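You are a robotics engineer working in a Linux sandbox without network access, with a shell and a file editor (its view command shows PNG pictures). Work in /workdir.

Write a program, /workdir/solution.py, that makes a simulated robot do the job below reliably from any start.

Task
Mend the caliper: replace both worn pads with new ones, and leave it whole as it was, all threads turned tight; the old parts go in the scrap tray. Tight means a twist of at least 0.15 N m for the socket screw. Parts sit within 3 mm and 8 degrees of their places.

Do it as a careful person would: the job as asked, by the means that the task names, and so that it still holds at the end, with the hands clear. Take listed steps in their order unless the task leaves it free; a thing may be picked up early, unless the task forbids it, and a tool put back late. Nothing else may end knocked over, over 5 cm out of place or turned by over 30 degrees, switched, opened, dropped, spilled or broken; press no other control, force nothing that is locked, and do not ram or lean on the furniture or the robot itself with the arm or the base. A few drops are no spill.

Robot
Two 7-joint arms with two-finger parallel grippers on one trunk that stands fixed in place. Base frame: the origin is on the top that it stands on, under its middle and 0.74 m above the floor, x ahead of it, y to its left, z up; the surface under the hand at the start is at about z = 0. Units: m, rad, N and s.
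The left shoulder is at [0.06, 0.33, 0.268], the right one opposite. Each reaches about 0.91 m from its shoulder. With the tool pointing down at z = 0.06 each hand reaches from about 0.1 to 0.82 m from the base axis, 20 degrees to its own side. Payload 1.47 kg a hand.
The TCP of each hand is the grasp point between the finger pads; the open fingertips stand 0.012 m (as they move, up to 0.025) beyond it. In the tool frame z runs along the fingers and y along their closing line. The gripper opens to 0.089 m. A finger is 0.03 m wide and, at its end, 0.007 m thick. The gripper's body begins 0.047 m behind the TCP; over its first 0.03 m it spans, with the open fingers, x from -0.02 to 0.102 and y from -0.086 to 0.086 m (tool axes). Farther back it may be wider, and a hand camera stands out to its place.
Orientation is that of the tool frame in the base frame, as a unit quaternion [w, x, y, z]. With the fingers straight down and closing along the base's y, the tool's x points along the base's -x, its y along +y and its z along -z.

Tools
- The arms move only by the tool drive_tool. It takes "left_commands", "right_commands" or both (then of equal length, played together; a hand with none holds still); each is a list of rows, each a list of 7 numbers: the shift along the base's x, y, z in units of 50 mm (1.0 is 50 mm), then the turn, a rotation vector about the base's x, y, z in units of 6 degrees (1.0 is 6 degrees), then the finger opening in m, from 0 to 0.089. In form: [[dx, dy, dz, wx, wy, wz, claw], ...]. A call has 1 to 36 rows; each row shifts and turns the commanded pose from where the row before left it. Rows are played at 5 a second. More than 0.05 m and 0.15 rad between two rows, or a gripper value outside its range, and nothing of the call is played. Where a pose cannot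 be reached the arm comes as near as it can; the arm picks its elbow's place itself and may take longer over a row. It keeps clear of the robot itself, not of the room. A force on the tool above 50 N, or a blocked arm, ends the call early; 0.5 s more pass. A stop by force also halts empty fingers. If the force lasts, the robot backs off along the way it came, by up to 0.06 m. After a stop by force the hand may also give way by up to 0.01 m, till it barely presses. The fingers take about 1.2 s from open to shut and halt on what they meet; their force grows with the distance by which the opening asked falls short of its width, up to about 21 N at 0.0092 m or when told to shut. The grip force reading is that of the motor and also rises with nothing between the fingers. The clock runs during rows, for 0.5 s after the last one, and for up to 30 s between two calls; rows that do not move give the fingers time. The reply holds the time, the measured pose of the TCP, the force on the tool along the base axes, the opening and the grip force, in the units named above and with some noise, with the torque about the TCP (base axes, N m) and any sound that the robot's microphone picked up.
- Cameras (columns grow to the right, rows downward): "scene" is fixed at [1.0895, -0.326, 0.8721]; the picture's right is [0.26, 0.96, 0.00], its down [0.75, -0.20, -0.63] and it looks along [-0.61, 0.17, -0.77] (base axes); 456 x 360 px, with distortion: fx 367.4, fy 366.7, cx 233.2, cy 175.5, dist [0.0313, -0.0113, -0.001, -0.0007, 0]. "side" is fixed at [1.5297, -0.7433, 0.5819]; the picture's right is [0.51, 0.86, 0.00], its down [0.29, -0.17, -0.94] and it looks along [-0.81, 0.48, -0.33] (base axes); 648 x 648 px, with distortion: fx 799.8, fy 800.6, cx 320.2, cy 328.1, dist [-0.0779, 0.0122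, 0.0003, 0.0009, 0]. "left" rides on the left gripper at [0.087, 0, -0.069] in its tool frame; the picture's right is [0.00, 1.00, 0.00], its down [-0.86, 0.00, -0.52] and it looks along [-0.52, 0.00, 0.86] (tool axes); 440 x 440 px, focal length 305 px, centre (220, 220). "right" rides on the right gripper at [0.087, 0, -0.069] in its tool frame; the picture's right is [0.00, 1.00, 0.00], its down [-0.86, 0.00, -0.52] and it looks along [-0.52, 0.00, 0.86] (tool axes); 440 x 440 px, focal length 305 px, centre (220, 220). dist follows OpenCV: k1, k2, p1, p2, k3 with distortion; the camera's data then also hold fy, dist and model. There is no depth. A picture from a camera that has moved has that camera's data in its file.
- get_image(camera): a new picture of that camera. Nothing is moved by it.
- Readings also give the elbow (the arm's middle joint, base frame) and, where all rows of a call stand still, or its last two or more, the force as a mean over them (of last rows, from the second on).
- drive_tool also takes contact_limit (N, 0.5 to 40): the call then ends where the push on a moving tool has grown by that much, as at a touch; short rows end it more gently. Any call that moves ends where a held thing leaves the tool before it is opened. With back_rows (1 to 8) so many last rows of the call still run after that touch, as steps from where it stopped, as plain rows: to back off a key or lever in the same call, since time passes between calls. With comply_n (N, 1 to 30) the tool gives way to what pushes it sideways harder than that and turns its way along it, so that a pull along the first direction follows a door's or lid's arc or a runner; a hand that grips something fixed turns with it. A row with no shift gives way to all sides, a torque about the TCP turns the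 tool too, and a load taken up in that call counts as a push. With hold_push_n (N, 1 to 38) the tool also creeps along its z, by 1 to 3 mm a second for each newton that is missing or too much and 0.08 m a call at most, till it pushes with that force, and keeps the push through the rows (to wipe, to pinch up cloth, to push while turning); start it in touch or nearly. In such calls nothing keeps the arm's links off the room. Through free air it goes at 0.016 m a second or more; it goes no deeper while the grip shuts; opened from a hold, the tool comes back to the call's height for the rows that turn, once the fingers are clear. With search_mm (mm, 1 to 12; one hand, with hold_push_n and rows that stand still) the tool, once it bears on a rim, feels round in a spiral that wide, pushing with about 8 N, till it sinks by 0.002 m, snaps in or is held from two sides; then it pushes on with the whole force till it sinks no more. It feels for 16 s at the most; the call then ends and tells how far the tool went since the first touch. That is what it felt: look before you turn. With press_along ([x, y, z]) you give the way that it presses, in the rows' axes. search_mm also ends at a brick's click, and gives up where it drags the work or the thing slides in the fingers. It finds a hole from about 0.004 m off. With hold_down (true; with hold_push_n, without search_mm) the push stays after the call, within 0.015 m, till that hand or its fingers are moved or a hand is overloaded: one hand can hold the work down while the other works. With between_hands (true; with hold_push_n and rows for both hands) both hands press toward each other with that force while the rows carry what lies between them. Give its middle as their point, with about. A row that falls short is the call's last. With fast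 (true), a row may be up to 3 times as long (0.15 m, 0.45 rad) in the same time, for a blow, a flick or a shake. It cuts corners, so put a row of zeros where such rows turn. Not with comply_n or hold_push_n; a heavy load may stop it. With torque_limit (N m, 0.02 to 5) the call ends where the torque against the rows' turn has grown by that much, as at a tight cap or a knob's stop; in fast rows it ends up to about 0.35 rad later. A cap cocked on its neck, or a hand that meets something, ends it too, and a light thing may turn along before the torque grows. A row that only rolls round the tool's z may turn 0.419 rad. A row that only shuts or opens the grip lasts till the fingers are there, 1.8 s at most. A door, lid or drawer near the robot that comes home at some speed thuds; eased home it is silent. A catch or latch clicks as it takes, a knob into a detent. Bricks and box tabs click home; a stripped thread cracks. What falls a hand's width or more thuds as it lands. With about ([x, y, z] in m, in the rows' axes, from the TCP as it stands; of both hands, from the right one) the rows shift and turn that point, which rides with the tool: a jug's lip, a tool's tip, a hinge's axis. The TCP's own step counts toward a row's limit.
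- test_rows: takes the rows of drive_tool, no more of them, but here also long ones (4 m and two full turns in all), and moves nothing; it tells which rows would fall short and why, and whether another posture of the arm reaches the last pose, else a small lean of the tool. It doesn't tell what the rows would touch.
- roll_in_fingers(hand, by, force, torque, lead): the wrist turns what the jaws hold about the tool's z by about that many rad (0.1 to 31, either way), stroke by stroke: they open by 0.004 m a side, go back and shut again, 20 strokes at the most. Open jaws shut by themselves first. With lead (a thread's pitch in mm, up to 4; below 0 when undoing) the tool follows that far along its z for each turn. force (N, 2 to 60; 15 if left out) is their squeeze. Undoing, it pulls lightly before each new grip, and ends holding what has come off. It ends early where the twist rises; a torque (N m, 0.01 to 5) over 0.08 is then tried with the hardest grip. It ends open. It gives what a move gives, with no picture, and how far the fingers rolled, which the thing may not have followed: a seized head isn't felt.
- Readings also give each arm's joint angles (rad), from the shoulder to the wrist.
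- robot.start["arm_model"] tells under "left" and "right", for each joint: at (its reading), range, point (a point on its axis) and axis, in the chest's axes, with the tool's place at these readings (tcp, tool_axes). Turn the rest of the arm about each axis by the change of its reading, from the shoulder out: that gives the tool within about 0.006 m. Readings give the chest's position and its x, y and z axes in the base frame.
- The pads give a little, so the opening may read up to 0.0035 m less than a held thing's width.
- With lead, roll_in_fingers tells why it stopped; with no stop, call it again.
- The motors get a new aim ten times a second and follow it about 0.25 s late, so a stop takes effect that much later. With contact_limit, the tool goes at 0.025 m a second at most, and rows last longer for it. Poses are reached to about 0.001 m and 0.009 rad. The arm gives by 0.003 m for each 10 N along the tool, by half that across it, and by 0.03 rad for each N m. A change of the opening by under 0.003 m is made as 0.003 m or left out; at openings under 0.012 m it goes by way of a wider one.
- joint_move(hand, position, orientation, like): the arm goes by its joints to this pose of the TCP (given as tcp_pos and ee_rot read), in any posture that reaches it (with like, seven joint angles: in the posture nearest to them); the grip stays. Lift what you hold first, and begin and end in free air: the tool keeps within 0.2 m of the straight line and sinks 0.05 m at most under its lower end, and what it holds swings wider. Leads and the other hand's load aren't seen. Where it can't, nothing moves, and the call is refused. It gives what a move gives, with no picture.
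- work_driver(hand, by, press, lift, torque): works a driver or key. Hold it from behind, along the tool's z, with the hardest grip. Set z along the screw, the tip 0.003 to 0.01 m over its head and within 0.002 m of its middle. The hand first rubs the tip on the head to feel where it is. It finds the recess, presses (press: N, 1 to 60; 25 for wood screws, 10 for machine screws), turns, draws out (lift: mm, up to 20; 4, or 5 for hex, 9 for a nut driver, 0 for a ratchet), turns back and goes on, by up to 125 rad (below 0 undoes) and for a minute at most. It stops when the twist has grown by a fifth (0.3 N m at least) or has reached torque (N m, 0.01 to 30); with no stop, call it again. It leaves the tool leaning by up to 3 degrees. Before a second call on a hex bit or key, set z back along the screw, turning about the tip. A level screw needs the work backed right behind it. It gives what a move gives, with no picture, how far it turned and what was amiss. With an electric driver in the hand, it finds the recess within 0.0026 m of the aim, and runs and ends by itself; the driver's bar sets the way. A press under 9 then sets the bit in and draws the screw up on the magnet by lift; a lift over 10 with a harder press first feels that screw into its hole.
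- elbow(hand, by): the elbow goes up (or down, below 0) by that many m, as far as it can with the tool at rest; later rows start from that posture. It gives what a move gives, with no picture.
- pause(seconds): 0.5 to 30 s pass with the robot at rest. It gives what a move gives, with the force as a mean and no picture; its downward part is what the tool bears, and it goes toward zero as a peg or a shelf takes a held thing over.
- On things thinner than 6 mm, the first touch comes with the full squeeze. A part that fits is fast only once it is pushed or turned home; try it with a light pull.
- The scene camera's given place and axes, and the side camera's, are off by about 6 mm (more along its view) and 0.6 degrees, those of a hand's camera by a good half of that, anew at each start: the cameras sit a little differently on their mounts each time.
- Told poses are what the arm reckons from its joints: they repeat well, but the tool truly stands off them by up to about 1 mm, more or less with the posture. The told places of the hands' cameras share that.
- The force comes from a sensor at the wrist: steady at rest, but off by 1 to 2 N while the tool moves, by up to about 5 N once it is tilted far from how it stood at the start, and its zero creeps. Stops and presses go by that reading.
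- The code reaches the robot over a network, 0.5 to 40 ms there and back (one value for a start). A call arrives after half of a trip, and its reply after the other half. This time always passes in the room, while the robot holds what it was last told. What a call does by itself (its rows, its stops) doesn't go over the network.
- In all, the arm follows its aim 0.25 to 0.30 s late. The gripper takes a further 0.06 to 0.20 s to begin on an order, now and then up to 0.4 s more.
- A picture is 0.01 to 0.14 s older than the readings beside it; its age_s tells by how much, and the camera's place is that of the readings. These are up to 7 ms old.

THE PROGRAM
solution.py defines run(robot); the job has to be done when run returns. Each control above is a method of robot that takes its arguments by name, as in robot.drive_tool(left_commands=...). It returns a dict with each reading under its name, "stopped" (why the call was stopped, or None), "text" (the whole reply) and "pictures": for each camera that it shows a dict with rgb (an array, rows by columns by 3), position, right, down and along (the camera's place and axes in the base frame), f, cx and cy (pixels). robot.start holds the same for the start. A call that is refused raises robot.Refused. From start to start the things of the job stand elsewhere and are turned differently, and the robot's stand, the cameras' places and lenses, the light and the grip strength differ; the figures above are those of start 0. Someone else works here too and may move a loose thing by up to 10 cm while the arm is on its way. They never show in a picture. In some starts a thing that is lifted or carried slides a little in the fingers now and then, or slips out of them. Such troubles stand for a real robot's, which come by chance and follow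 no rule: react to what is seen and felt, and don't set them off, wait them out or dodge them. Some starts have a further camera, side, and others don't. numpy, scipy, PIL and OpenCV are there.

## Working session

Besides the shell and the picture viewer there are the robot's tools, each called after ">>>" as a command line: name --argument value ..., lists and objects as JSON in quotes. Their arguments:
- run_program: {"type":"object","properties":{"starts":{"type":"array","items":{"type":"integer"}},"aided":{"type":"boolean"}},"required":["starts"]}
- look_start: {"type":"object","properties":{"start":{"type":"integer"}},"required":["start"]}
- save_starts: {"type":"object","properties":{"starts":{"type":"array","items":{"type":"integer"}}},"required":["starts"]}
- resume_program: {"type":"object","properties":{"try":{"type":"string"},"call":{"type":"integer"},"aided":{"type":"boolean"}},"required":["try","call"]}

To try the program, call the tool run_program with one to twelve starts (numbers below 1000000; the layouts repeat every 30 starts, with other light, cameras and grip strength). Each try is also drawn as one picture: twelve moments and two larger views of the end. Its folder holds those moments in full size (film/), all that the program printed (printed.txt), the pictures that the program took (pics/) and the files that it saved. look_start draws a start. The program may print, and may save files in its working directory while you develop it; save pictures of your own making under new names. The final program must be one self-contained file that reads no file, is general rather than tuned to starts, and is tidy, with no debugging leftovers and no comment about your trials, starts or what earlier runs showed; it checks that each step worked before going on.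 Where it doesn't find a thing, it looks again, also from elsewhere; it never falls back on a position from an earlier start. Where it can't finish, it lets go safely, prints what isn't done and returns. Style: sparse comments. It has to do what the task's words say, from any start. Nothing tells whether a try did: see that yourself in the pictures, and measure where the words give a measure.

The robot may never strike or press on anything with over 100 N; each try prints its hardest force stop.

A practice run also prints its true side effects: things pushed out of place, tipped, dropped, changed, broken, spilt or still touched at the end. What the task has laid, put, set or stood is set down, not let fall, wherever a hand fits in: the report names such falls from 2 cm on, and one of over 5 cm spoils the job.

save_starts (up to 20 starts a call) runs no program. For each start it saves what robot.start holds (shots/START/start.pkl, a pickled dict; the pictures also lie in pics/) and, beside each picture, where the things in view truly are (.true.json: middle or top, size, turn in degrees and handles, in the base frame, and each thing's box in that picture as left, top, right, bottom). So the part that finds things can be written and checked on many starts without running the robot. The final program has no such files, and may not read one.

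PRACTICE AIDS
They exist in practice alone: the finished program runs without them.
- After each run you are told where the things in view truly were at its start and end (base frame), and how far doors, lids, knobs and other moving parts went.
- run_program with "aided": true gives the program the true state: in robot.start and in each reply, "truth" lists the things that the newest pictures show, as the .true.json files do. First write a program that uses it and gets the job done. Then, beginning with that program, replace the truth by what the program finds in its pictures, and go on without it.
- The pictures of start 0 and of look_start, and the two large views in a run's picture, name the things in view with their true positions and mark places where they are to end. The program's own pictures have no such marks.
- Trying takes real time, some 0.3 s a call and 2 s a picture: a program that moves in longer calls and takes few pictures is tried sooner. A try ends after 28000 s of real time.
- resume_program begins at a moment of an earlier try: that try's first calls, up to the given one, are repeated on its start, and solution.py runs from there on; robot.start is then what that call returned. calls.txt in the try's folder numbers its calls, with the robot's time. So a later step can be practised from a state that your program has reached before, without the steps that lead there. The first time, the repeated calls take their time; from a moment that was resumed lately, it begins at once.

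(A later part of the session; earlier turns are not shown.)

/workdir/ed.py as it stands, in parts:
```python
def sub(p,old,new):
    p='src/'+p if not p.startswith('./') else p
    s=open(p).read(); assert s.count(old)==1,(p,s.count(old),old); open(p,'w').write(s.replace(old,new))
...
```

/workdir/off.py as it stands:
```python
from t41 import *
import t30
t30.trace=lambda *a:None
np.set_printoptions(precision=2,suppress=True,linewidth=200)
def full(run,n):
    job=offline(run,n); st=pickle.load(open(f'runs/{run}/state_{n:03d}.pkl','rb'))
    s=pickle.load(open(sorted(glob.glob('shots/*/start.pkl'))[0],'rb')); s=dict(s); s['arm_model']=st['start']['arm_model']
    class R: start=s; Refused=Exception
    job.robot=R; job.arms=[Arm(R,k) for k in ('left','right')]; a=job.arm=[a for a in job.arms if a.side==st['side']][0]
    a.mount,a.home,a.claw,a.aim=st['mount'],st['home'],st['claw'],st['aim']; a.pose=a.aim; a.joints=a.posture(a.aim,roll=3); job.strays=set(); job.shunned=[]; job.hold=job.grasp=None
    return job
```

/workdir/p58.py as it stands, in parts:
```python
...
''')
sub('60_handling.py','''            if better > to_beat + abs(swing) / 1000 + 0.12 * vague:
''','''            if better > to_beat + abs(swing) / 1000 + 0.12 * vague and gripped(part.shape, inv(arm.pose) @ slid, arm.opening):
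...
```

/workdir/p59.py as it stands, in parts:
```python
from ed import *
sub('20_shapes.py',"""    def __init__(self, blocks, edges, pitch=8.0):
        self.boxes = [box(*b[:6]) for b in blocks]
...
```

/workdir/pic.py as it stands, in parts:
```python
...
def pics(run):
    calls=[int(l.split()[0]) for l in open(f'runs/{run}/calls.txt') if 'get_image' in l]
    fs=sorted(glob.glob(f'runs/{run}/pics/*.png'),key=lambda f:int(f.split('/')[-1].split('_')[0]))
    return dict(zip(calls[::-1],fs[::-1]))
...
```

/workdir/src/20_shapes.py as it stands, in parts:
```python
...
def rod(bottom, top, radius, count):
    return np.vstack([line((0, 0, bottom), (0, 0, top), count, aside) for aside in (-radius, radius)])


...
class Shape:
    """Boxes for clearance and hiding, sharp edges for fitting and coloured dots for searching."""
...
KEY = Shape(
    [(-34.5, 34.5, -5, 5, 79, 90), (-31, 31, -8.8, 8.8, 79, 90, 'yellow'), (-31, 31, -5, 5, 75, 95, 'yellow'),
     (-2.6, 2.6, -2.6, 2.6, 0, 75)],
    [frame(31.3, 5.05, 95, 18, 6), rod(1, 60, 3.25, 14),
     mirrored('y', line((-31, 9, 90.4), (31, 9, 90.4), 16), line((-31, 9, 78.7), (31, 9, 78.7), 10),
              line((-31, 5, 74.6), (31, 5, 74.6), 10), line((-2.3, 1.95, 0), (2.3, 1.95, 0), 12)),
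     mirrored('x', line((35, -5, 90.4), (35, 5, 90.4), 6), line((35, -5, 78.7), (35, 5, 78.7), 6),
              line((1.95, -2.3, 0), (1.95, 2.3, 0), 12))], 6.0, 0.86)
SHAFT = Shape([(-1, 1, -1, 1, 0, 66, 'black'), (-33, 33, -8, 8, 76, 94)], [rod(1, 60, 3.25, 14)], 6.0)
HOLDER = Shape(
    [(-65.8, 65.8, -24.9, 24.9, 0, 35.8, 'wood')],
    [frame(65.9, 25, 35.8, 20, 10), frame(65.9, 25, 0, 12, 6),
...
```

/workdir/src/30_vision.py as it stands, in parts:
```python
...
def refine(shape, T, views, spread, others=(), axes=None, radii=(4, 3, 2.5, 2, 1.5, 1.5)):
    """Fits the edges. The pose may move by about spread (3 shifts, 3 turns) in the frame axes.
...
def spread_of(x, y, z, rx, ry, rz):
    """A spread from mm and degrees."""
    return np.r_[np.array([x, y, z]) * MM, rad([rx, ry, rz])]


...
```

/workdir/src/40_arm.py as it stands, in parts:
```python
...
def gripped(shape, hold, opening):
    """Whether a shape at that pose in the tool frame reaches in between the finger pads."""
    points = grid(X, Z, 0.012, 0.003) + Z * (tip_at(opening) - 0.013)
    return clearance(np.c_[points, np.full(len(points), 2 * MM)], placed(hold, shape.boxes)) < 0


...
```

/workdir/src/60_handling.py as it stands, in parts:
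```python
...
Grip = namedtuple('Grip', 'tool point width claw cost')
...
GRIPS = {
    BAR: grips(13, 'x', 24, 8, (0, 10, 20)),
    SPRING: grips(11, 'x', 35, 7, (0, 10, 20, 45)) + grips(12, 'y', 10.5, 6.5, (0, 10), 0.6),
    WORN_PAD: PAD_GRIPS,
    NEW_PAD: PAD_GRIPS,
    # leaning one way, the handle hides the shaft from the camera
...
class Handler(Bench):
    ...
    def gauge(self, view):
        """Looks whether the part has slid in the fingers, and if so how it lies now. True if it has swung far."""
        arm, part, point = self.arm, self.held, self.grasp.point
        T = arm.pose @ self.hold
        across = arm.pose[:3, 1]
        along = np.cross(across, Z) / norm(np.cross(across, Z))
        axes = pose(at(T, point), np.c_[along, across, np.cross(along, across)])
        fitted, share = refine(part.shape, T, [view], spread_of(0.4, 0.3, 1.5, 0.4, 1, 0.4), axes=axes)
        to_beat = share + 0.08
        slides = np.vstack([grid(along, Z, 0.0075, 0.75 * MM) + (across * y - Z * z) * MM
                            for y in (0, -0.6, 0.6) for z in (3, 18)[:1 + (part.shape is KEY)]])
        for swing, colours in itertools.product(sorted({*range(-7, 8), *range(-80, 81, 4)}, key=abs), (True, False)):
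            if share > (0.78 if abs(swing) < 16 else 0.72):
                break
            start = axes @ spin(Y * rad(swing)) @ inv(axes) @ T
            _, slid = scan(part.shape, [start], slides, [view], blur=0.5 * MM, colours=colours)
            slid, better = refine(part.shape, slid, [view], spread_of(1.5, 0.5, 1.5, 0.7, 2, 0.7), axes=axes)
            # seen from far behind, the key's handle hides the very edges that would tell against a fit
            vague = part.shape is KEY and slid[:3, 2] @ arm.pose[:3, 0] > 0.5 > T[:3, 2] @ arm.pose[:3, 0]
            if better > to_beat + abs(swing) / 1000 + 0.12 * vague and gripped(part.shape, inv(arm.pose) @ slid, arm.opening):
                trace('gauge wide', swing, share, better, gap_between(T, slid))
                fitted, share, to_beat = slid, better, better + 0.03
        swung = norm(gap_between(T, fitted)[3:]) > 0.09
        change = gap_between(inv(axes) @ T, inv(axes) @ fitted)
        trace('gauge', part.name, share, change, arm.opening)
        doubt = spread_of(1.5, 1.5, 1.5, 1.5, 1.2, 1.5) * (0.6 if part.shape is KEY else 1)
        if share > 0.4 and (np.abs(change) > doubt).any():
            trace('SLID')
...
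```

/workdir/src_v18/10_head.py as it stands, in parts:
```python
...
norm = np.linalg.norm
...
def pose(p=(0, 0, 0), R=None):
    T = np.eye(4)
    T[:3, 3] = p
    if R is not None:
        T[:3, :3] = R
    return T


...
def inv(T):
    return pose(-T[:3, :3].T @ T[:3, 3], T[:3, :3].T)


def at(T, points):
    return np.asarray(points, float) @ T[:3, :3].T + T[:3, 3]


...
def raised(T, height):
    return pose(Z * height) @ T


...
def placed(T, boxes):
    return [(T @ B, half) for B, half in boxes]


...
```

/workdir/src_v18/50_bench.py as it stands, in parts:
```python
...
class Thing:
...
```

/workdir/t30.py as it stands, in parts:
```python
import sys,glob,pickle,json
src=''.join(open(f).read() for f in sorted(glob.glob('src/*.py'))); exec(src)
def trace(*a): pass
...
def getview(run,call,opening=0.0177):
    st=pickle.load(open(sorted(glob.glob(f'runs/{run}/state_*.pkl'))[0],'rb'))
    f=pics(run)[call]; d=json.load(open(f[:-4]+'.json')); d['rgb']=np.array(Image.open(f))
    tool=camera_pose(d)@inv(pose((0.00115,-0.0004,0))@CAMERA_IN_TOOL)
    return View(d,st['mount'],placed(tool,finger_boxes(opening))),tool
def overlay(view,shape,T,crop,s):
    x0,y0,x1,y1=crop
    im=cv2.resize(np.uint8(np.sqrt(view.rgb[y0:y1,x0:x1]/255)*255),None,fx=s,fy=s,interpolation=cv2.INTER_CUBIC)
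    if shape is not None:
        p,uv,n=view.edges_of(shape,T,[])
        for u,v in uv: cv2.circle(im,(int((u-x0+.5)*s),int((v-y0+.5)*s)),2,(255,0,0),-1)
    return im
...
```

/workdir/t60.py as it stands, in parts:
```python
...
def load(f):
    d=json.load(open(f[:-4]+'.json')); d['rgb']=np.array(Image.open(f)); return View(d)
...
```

```bash
cd /workdir && cat > p60.py <<'EOF'
from ed import *
sub('20_shapes.py',"6.0, 0.86)","6.0, 0.82)")
sub('20_shapes.py',"HOLDER = Shape(\n","PAST_TIP = Shape([(-1, 1, -1, 1, -14, -3)], [rod(-14, -3, 3.25, 10)], flats=0.82)\nHOLDER = Shape(\n")
sub('60_handling.py',"""        fitted, share = refine(part.shape, T, [view], spread_of(0.4, 0.3, 1.5, 0.4, 1, 0.4), axes=axes)
""","""
        def fit(start, spread):
            F, share = refine(part.shape, start, [view], spread, axes=axes)
            if part.shape is KEY and refine(PAST_TIP, F, [view], spread, placed(F, KEY.boxes), radii=[1.5])[1] > 0.55:
                trace('runs on', share)
                share -= 0.2
            return F, share * gripped(part.shape, inv(arm.pose) @ F, arm.opening)

        fitted, share = fit(T, spread_of(0.4, 0.3, 1.5, 0.4, 1, 0.4))
""")
sub('60_handling.py',"""refine(part.shape, slid, [view], spread_of(1.5, 0.5, 1.5, 0.7, 2, 0.7), axes=axes)""","""fit(slid, spread_of(1.5, 0.5, 1.5, 0.7, 2, 0.7))""")
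sub('60_handling.py'," and gripped(part.shape, inv(arm.pose) @ slid, arm.opening):",":")
EOF
python3 p60.py; sed -i "s#glob.glob('src/\*.py')#glob.glob(__import__('os').environ.get('SRC','src')+'/*.py')#" t30.py; cat > t83.py <<'EOF'
from off import *
import re,types
out={}; notes=[]
t30.trace=lambda *a:notes.append(a)
for f in sorted(glob.glob('runs/07[5-9]*/log.txt')+glob.glob('runs/08*/log.txt')):
    run=f.split('/')[1]
    if not glob.glob(f'runs/{run}/state_*.pkl'): continue
    job=object.__new__(Job); job.arm=types.SimpleNamespace(); job.held=Thing('key',KEY,np.eye(4)); mode=None; P=pics(run); found=None
    for l in open(f):
        m=re.match(r'\[(\d+) \d+s\] (.*)',l)
        if not m: continue
        c,l=int(m[1]),m[2]
        if m:=re.match(r'hunt key \S+ \S+ \w+ \[(.*?)\] (\[\[.*?\]\])',l):
            u,_,vt=np.linalg.svd(np.array(eval(m[2])).T); found=pose(np.array(m[1].split(),float),u@vt)@pose(-KEY.middle)
        if m:=re.match(r'take key (\S+) \[(.*?)\]',l):
            w,z=float(m[1]),np.array(m[2].split(),float); mode=None; left=3
            g=[g for g in GRIPS[KEY] if norm(g.tool[:3,2]-z)<0.02 and abs(w-0.018)<1e-4]
            if g and found is None: job.grasp=min(g,key=lambda g:g.cost); job.hold=inv(job.grasp.tool); mode='n%d'%round(np.degrees(np.arccos(-z[2])),-1); left=2 if mode=='n0' else 4
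            elif abs(w-0.07)<1e-4 and found is not None: mode='e'; job.hold=None
        if l.startswith('lowered key'): found=None
        if l.startswith('gauge key') and mode and c in P and left:
            left-=1; job.arm.opening=w-0.0003; v,tool=getview(run,c,w); job.arm.pose=tool
            if job.hold is None:
                h=inv(raised(tool,-0.052))@found; x=Y*np.sign(h[1,0]); z=h[:3,2]*[1,0,1]; z/=norm(z)
                job.hold=pose(at(h,Z*0.085)*[1,0,1],np.c_[x,np.cross(z,x),z])@pose(Z*-0.085); job.grasp=Grip(inv(job.hold),Z*0.085,w,w+0.009,0)
            notes.clear(); job.gauge(v)
            out[run,c]=(mode,[a[2] for a in notes if a[0]=='gauge'][0],job.hold.copy(),notes[0][0]=='runs on')
pickle.dump(out,open(sys.argv[1],'wb'))
EOF
time (SRC=src_v18 timeout 560 python3 t83.py g_old.pkl & timeout 560 python3 t83.py g_new.pkl; wait); cat > t84.py <<'EOF'
from off import *
a,b=(pickle.load(open(f,'rb')) for f in ('g_old.pkl','g_new.pkl'))
for mode in sorted({x[0] for x in a.values()}):
    K=[k for k in a if a[k][0]==mode]; d=np.array([norm(a[k][2][:3,3]-b[k][2][:3,3])*1000 for k in K])
    print(mode,len(K),np.mean([a[k][1] for k in K]).round(3),np.mean([b[k][1] for k in K]).round(3),np.percentile(d,[50,90,100]),sum(b[k][3] for k in K))
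ims=[]
for k in a:
    if norm(a[k][2][:3,3]-b[k][2][:3,3])>0.003 or b[k][3]:
        print(k,a[k][0],round(a[k][1],2),round(b[k][1],2),a[k][2][:3,3]*1000,b[k][2][:3,3]*1000,b[k][3])
        v,tool=getview(*k); ims.append(np.hstack([overlay(v,KEY,tool@x[k][2],(170,100,270,440),1) for x in (a,b)]))
ims=ims[:21]; ims+=[ims[0]*0]*(-len(ims)%7)
Image.fromarray(np.vstack([np.hstack(ims[i:i+7]) for i in range(0,len(ims),7)])).save('v/a.png')
EOF
python3 t84.py
```

```text
e 119 0.787 0.811 [ 0.16  1.78 54.08] 17
n0 297 0.798 0.798 [0.   0.02 2.43] 74
n10 45 0.841 0.843 [0.   0.02 0.05] 2
n20 97 0.809 0.809 [ 0.    0.   19.32] 2
('075_start233', 34) n0 0.77 0.77 [ 0.   0.  89.3] [ 0.   0.  89.3] True
('075_start233', 179) n0 0.68 0.67 [ 0.   0.  89.3] [ 0.   0.  89.3] True
('075_start233', 412) n0 0.71 0.72 [ 1.42 -0.27 89.24] [ 1.42 -0.28 89.24] True
('075_start233', 455) n0 0.76 0.74 [ 1.42 -0.27 89.24] [ 1.42 -0.28 89.24] True
('075_start234', 35) n0 0.59 0.58 [-0.3  -1.15 91.65] [-0.3  -1.16 91.65] True
('075_start234', 273) n0 0.58 0.61 [ 0.   0.  89.3] [ 0.   0.  89.3] True
('075_start235', 51) n0 0.89 0.89 [ 0.95 -0.33 94.39] [ 0.95 -0.33 94.39] True
('075_start235', 383) n0 0.85 0.85 [ 1.88  0.48 90.75] [ 1.88  0.48 90.75] True
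('075_start236', 72) n0 0.74 0.73 [-0.1  -1.54 90.05] [-0.1  -1.54 90.04] True
('075_start236', 446) n0 0.72 0.72 [-3.55 -0.4  88.29] [-3.56 -0.4  88.28] True
('075_start237', 387) n0 0.84 0.84 [ 0.37 -0.08 98.63] [ 0.37 -0.08 98.63] True
('075_start237', 466) n0 0.68 0.68 [-0.94  0.45 88.81] [-0.94  0.45 88.81] True
('075_start238', 407) n0 0.76 0.75 [-0.81 -0.48 88.33] [-0.81 -0.48 88.32] True
('075_start284', 33) n20 0.66 0.69 [-13.42  -0.08  93.78] [-30.92   0.04  85.58] False
('076_start238', 64) n0 0.73 0.73 [ 1.06 -1.32 90.2 ] [ 1.07 -1.32 90.18] True
('076_start241', 157) n0 0.78 0.78 [ 0.   0.  89.3] [ 0.   0.  89.3] True
('076_start244', 35) n10 0.6 0.59 [16.64  0.   88.7 ] [16.64  0.   88.7 ] True
('076_start249', 339) n0 0.79 0.78 [ 0.   0.  89.3] [ 0.   0.  89.3] True
('076_start254', 289) e 0.56 0.66 [56.11  0.17 63.08] [56.08 -0.1  63.1 ] True
('076_start299', 48) n20 0.7 0.7 [-28.87   0.01  84.98] [-28.87   0.01  84.98] True
('076_start299', 64) n20 0.85 0.85 [-19.47  -0.07  93.63] [-19.46  -0.06  93.63] True
('077_start241', 460) n0 0.77 0.76 [-2.93  0.67 88.63] [-2.94  0.67 88.63] True
('078_start252', 73) n0 0.77 0.77 [ 0.   0.  89.3] [ 0.   0.  89.3] True
('078_start252', 346) n0 0.78 0.78 [-0.89  0.33 90.29] [-0.89  0.33 90.3 ] True
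('078_start253', 72) n0 0.74 0.73 [-0.19 -1.59 89.44] [-0.18 -1.6  89.43] True
('078_start255', 37) n0 0.72 0.72 [ 0.   0.  89.3] [ 0.   0.  89.3] True
('078_start256', 474) e 0.7 0.71 [73.6  -0.58 59.69] [73.61 -0.8  59.72] True
('078_start256', 699) e 0.84 0.81 [-67.47  -1.06  54.77] [-67.57  -1.02  54.59] True
('078_start258', 367) n0 0.8 0.8 [ -2.2    0.33 104.81] [ -2.2    0.33 104.82] True
('078_start258', 398) e 0.77 0.8 [-66.63  -0.28  55.27] [-66.61  -0.18  55.21] True
('078_start258', 401) e 0.94 0.86 [-66.63  -0.28  55.27] [-68.31  -0.16  52.06] True
('078_start262', 77) n0 0.76 0.77 [-1.16 -0.08 88.87] [-1.15 -0.09 88.87] True
('078_start276', 34) n0 0.74 0.74 [ 0.   0.  89.3] [ 0.   0.  89.3] True
('078_start276', 396) n0 0.78 0.78 [-0.74  0.57 86.28] [-0.76  0.58 86.31] True
('081_start257', 72) n0 0.68 0.69 [-0.33 -0.74 96.19] [-0.34 -0.74 96.19] True
('081_start257', 142) n0 0.62 0.62 [ 0.   0.  89.3] [ 0.   0.  89.3] True
('081_start257', 160) n0 0.75 0.75 [ 0.   0.  89.3] [ 0.   0.  89.3] True
('081_start263', 34) n0 0.77 0.77 [ 0.   0.  89.3] [ 0.   0.  89.3] True
('081_start263', 81) n0 0.74 0.74 [ 0.   0.  89.3] [ 0.   0.  89.3] True
('081_start264', 113) n0 0.69 0.71 [-1.63 -0.62 89.12] [-1.64 -0.64 89.13] True
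('081_start264', 660) n0 0.75 0.75 [-2.02 -0.5  89.36] [-2.02 -0.49 89.36] True
('081_start265', 63) e 0.94 0.91 [-64.27   0.13  53.96] [-65.52   0.29  51.62] True
('081_start265', 628) e 0.79 0.79 [-62.41   0.03  62.57] [-62.41   0.03  62.57] True
('081_start265', 633) e 0.92 0.73 [-67.31   0.1   54.73] [-67.31   0.28  54.68] True
('081_start266', 458) e 0.86 0.85 [-61.91  -0.88  53.82] [-63.7   -0.91  51.82] True
('081_start267', 57) e 0.71 0.82 [85.13  1.16 16.86] [86.84  0.87 14.16] False
('081_start267', 117) n0 0.77 0.77 [-1.08  0.32 89.1 ] [-1.09  0.32 89.11] True
('081_start267', 162) n0 0.72 0.72 [-1.08  0.32 89.1 ] [-1.09  0.32 89.11] True
('081_start267', 598) n0 0.73 0.73 [ 0.   0.  89.3] [ 0.   0.  89.3] True
('081_start267', 607) n0 0.73 0.73 [ 0.   0.  89.3] [ 0.   0.  89.3] True
('081_start267', 737) n0 0.76 0.76 [-1.73 -0.48 89.6 ] [-1.72 -0.48 89.59] True
('081_start267', 777) n0 0.76 0.76 [-1.73 -0.48 89.6 ] [-1.72 -0.48 89.59] True
('082_start274', 458) e 0.57 0.7 [52.09 -0.93 67.4 ] [52.12 -1.12 67.35] True
('082_start278', 388) e 0.71 0.84 [-85.39   0.    11.19] [-85.34   0.16   6.31] False
('082_start278', 393) e 0.7 0.76 [-85.17   0.52  14.92] [-85.34   0.16   6.31] False
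('082_start278', 396) e 0.6 0.68 [-85.26   0.45  13.73] [-85.34   0.16   6.31] False
('082_start279', 35) n0 0.78 0.77 [ 0.   0.  89.3] [ 0.   0.  89.3] True
('082_start279', 80) n0 0.71 0.71 [ 0.   0.  89.3] [ 0.   0.  89.3] True
('082_start279', 487) e 0.6 0.68 [63.02 -0.01 52.28] [63.05 -0.43 52.18] True
('082_start279', 513) n0 0.77 0.76 [-0.98  0.26 88.91] [-0.98  0.26 88.91] True
('082_start279', 558) n0 0.73 0.73 [-0.98  0.26 88.91] [-0.98  0.26 88.91] True
('082_start279', 1429) n0 0.72 0.73 [-3.16  0.15 88.14] [-3.16  0.14 88.14] True
('082_start280', 35) n0 0.76 0.76 [ 0.   0.  89.3] [ 0.   0.  89.3] True
('082_start280', 549) n0 0.78 0.78 [ 0.   0.  89.3] [ 0.   0.  89.3] True
('082_start280', 588) n0 0.77 0.77 [ 0.   0.  89.3] [ 0.   0.  89.3] True
('082_start281', 101) e 0.89 0.84 [-62.61   0.42  52.81] [-63.36   0.44  51.41] True
('082_start281', 165) n0 0.76 0.76 [ 0.59 -0.28 87.85] [ 0.59 -0.28 87.85] True
('082_start281', 691) n0 0.72 0.72 [ 0.   0.  89.3] [ 0.   0.  89.3] True
('082_start282', 34) n0 0.73 0.73 [ 0.   0.  89.3] [ 0.   0.  89.3] True
('082_start282', 166) n0 0.71 0.72 [ 2.38 -0.43 86.69] [ 2.37 -0.44 86.69] True
('082_start282', 456) n0 0.61 0.61 [-1.81 -0.48 88.57] [-1.81 -0.48 88.57] True
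('082_start282', 465) n0 0.63 0.63 [-1.81 -0.48 88.57] [-1.81 -0.48 88.57] True
('082_start282', 728) n0 0.67 0.67 [-1.56 -0.18 89.09] [-1.56 -0.18 89.09] True
('082_start282', 742) n0 0.72 0.72 [-0.66 -0.28 91.56] [-0.67 -0.28 91.56] True
('082_start282', 844) n0 0.67 0.67 [ 0.51  0.27 87.99] [ 0.52  0.26 87.99] True
('082_start282', 853) n0 0.67 0.67 [ 0.51  0.27 87.99] [ 0.52  0.26 87.99] True
('082_start282', 1215) n0 0.73 0.74 [ 0.24 -0.07 89.8 ] [ 0.23 -0.06 89.8 ] True
('082_start283', 51) n0 0.8 0.8 [ -0.74  -1.35 105.07] [ -0.74  -1.35 105.07] True
('082_start286', 36) n10 0.78 0.77 [16.64  0.   88.7 ] [16.64  0.   88.7 ] True
('082_start287', 61) e 0.61 0.66 [-79.56   0.   -40.56] [-79.89  -1.47 -39.78] True
('082_start287', 64) e 0.56 0.62 [-80.65  -1.01 -39.04] [-80.72  -1.44 -38.96] True
('082_start287', 95) e 0.69 0.67 [23.32 -1.41 89.37] [63.25 -1.44 52.9 ] True
('082_start287', 99) e 0.81 0.84 [57.72 -1.53 82.04] [63.25 -1.44 52.9 ] False
('082_start287', 108) e 0.73 0.81 [57.72 -1.53 82.04] [63.63 -1.49 51.87] False
('082_start287', 328) e 0.69 0.77 [52.19 -0.99 68.22] [52.28 -1.62 68.1 ] True
('082_start287', 348) n0 0.61 0.62 [-2.42 -0.74 90.53] [-2.42 -0.77 90.53] True
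('082_start287', 393) n0 0.7 0.7 [-2.42 -0.74 90.53] [-2.42 -0.77 90.53] True
('082_start287', 721) e 0.59 0.67 [63.25 -1.02 53.23] [63.28 -1.56 53.07] True
('082_start287', 786) n0 0.74 0.73 [-4.68 -0.7  89.78] [-4.67 -0.71 89.78] True
('082_start288', 533) n0 0.78 0.78 [ 0.   0.  89.3] [ 0.   0.  89.3] True
('083_start290', 401) n0 0.77 0.77 [ 0.59 -1.12 88.57] [ 0.57 -1.13 88.57] True
('083_start291', 394) n0 0.75 0.74 [-4.92 -1.38 86.88] [-4.92 -1.38 86.88] True
('083_start292', 71) n0 0.75 0.75 [ 0.   0.  89.3] [ 0.   0.  89.3] True
('083_start292', 451) n0 0.78 0.78 [-2.48 -0.12 89.01] [-2.49 -0.13 89.02] True
('083_start292', 482) n0 0.73 0.73 [-0.05  0.01 88.29] [-0.05  0.01 88.29] True
('083_start293', 34) n0 0.77 0.77 [ 0.   0.  89.3] [ 0.   0.  89.3] True
('083_start293', 74) n0 0.78 0.78 [ 0.   0.  89.3] [ 0.   0.  89.3] True
('083_start294', 72) n0 0.71 0.71 [-0.26 -1.85 89.12] [-0.25 -1.87 89.12] True
('083_start294', 390) n0 0.72 0.73 [ 0.26 -1.93 89.6 ] [ 0.25 -1.92 89.6 ] True
('083_start296', 184) n0 0.68 0.68 [ 1.24  0.01 88.05] [ 1.24  0.01 88.05] True
('083_start298', 372) n0 0.78 0.78 [-1.11 -1.38 89.56] [-1.11 -1.38 89.56] True
('083_start301', 362) n0 0.78 0.78 [ 0.   0.  89.3] [ 0.   0.  89.3] True
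real	2m43.348s
user	5m0.103s
sys	0m2.585s
```

```bash
cd /workdir && sed -i 's/>0.003 or b\[k\]\[3\]:/>0.0025 or a[k][1]-b[k][1]>0.1:/; s/(170,100,270,440),1)/(185,40,255,440),2)/; s/%7)/%5)/; s/i+7\]/i+5]/; s/len(ims),7)/len(ims),5)/; s/ims\[:21\]/ims[:10]/' t84.py && python3 t84.py | tail -n +5
```

```text
('075_start284', 33) n20 0.66 0.69 [-13.42  -0.08  93.78] [-30.92   0.04  85.58] False
('078_start258', 401) e 0.94 0.86 [-66.63  -0.28  55.27] [-68.31  -0.16  52.06] True
('081_start265', 63) e 0.94 0.91 [-64.27   0.13  53.96] [-65.52   0.29  51.62] True
('081_start265', 633) e 0.92 0.73 [-67.31   0.1   54.73] [-67.31   0.28  54.68] True
('081_start266', 458) e 0.86 0.85 [-61.91  -0.88  53.82] [-63.7   -0.91  51.82] True
('081_start267', 57) e 0.71 0.82 [85.13  1.16 16.86] [86.84  0.87 14.16] False
('082_start278', 388) e 0.71 0.84 [-85.39   0.    11.19] [-85.34   0.16   6.31] False
('082_start278', 393) e 0.7 0.76 [-85.17   0.52  14.92] [-85.34   0.16   6.31] False
('082_start278', 396) e 0.6 0.68 [-85.26   0.45  13.73] [-85.34   0.16   6.31] False
('082_start287', 95) e 0.69 0.67 [23.32 -1.41 89.37] [63.25 -1.44 52.9 ] True
('082_start287', 99) e 0.81 0.84 [57.72 -1.53 82.04] [63.25 -1.44 52.9 ] False
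('082_start287', 108) e 0.73 0.81 [57.72 -1.53 82.04] [63.63 -1.49 51.87] False
```

View /workdir/v/a.png

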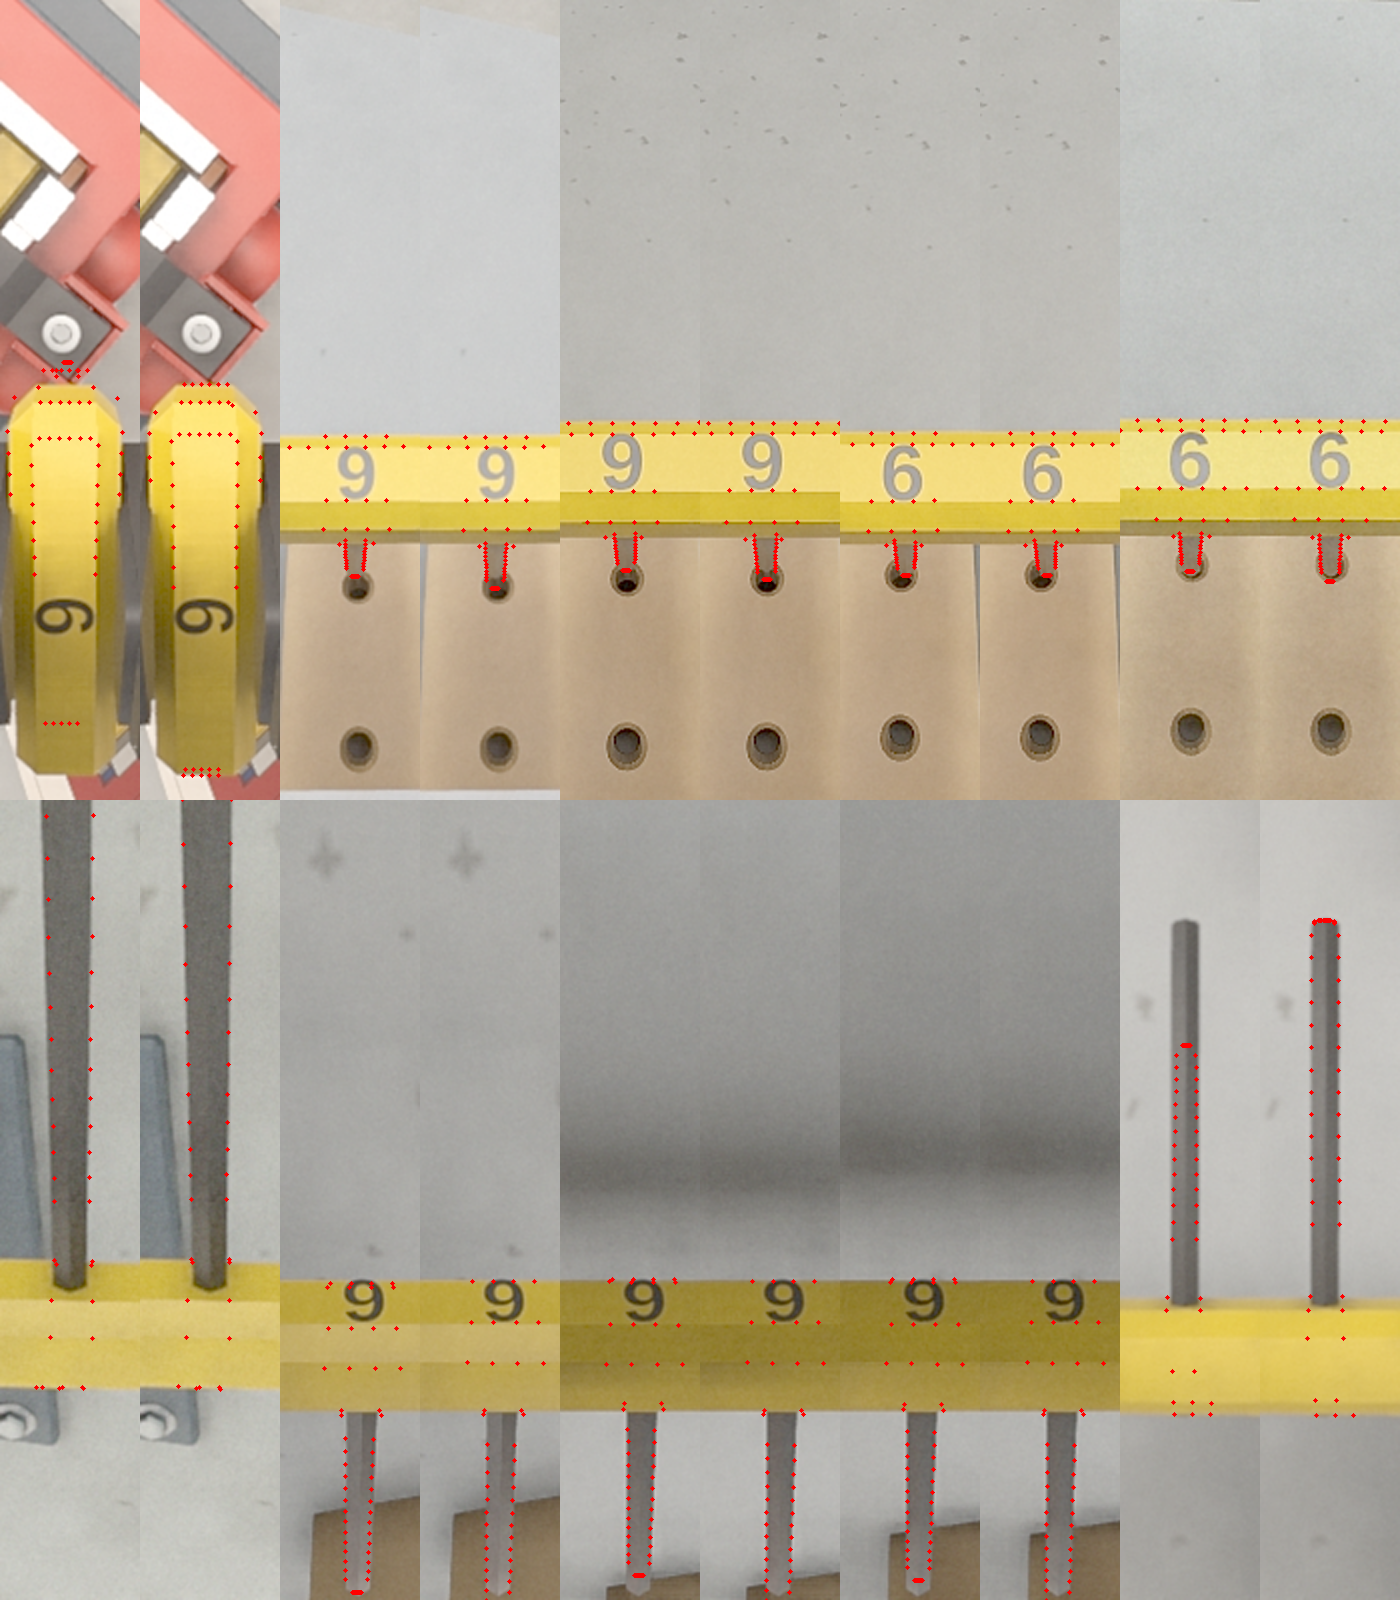

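```bash
cd /workdir && grep -n "PAST_TIP" src/*.py && sed -n '/^def gauge/,/^def [a-f,h-z]/p' src/60_handling.py | head -150
```

```text
src/20_shapes.py:147:PAST_TIP = Shape([(-1, 1, -1, 1, -14, -3)], [rod(-14, -3, 3.25, 10)], flats=0.82)
src/60_handling.py:225:            if part.shape is KEY and refine(PAST_TIP, F, [view], spread, placed(F, KEY.boxes), radii=[1.5])[1] > 0.55:
```

```bash
cd /workdir && cat t83.py && cat t84.py && cat t81.py && wc -l src/*.py solution.py
```

```text
from off import *
import re,types
out={}; notes=[]
t30.trace=lambda *a:notes.append(a)
for f in sorted(glob.glob('runs/07[5-9]*/log.txt')+glob.glob('runs/08*/log.txt')):
    run=f.split('/')[1]
    if not glob.glob(f'runs/{run}/state_*.pkl'): continue
    job=object.__new__(Job); job.arm=types.SimpleNamespace(); job.held=Thing('key',KEY,np.eye(4)); mode=None; P=pics(run); found=None
    for l in open(f):
        m=re.match(r'\[(\d+) \d+s\] (.*)',l)
        if not m: continue
        c,l=int(m[1]),m[2]
        if m:=re.match(r'hunt key \S+ \S+ \w+ \[(.*?)\] (\[\[.*?\]\])',l):
            u,_,vt=np.linalg.svd(np.array(eval(m[2])).T); found=pose(np.array(m[1].split(),float),u@vt)@pose(-KEY.middle)
        if m:=re.match(r'take key (\S+) \[(.*?)\]',l):
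            w,z=float(m[1]),np.array(m[2].split(),float); mode=None; left=3
            g=[g for g in GRIPS[KEY] if norm(g.tool[:3,2]-z)<0.02 and abs(w-0.018)<1e-4]
            if g and found is None: job.grasp=min(g,key=lambda g:g.cost); job.hold=inv(job.grasp.tool); mode='n%d'%round(np.degrees(np.arccos(-z[2])),-1); left=2 if mode=='n0' else 4
            elif abs(w-0.07)<1e-4 and found is not None: mode='e'; job.hold=None
        if l.startswith('lowered key'): found=None
        if l.startswith('gauge key') and mode and c in P and left:
            left-=1; job.arm.opening=w-0.0003; v,tool=getview(run,c,w); job.arm.pose=tool
            if job.hold is None:
                h=inv(raised(tool,-0.052))@found; x=Y*np.sign(h[1,0]); z=h[:3,2]*[1,0,1]; z/=norm(z)
                job.hold=pose(at(h,Z*0.085)*[1,0,1],np.c_[x,np.cross(z,x),z])@pose(Z*-0.085); job.grasp=Grip(inv(job.hold),Z*0.085,w,w+0.009,0)
            notes.clear(); job.gauge(v)
            out[run,c]=(mode,[a[2] for a in notes if a[0]=='gauge'][0],job.hold.copy(),notes[0][0]=='runs on')
pickle.dump(out,open(sys.argv[1],'wb'))
from off import *
a,b=(pickle.load(open(f,'rb')) for f in ('g_old.pkl','g_new.pkl'))
for mode in sorted({x[0] for x in a.values()}):
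    K=[k for k in a if a[k][0]==mode]; d=np.array([norm(a[k][2][:3,3]-b[k][2][:3,3])*1000 for k in K])
    print(mode,len(K),np.mean([a[k][1] for k in K]).round(3),np.mean([b[k][1] for k in K]).round(3),np.percentile(d,[50,90,100]),sum(b[k][3] for k in K))
ims=[]
for k in a:
    if norm(a[k][2][:3,3]-b[k][2][:3,3])>0.0025 or a[k][1]-b[k][1]>0.1:
        print(k,a[k][0],round(a[k][1],2),round(b[k][1],2),a[k][2][:3,3]*1000,b[k][2][:3,3]*1000,b[k][3])
        v,tool=getview(*k); ims.append(np.hstack([overlay(v,KEY,tool@x[k][2],(185,40,255,440),2) for x in (a,b)]))
ims=ims[:10]; ims+=[ims[0]*0]*(-len(ims)%5)
Image.fromarray(np.vstack([np.hstack(ims[i:i+5]) for i in range(0,len(ims),5)])).save('v/a.png')
from off import *
run='084_start314'; ims=[]
job=full(run,340); job.decoys=[]
key=job.things['key']; key.base=None; key.lost=True
for n,t in list(job.things.items()):
    if n!='key': t.pose=pose((0,2,0))@t.pose
views=[getview(run,c,0.089)[0] for c in (758,760,762)]
v,tool=getview(run,772,0.07)
g=job.spot(key,tool[:3,3]*[1,1,0],0.084,views); print(g[:2],at(g[2],Z*0.085),g[2][:3,2])
hold=inv(raised(tool,-0.052))@g[2]
job.held=key; job.hold=hold; job.grasp=Grip(inv(hold),Z*0.085,0.07,0.079,0); job.arm.opening=0.069
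t30.trace=lambda *a:print('    ',*[np.round(x*1000,1) if isinstance(x,np.ndarray) else round(x,2) if isinstance(x,float) else x for x in a])
show=lambda:print(at(job.hold,Z*0.085)*1000,np.degrees(np.arctan2(-job.hold[0,2],-job.hold[2,2])).round(1))
show()
for c in (772,776,785,790,953):
    v,tool=getview(run,c,0.07); job.arm.pose=tool; t=time.time()
    job.gauge(v); print(c,round(time.time()-t,1),end=' '); show()
    ims+=[overlay(v,KEY,tool@job.hold,(130,130,310,380),2)]
Image.fromarray(np.hstack(ims[:4])).save('v/a.png')
   119 src/10_head.py
   179 src/20_shapes.py
   256 src/30_vision.py
   201 src/40_arm.py
   325 src/50_bench.py
   313 src/60_handling.py
   325 src/65_keeping.py
   238 src/70_screws.py
   155 src/80_job.py
  2048 solution.py
  4159 total
```

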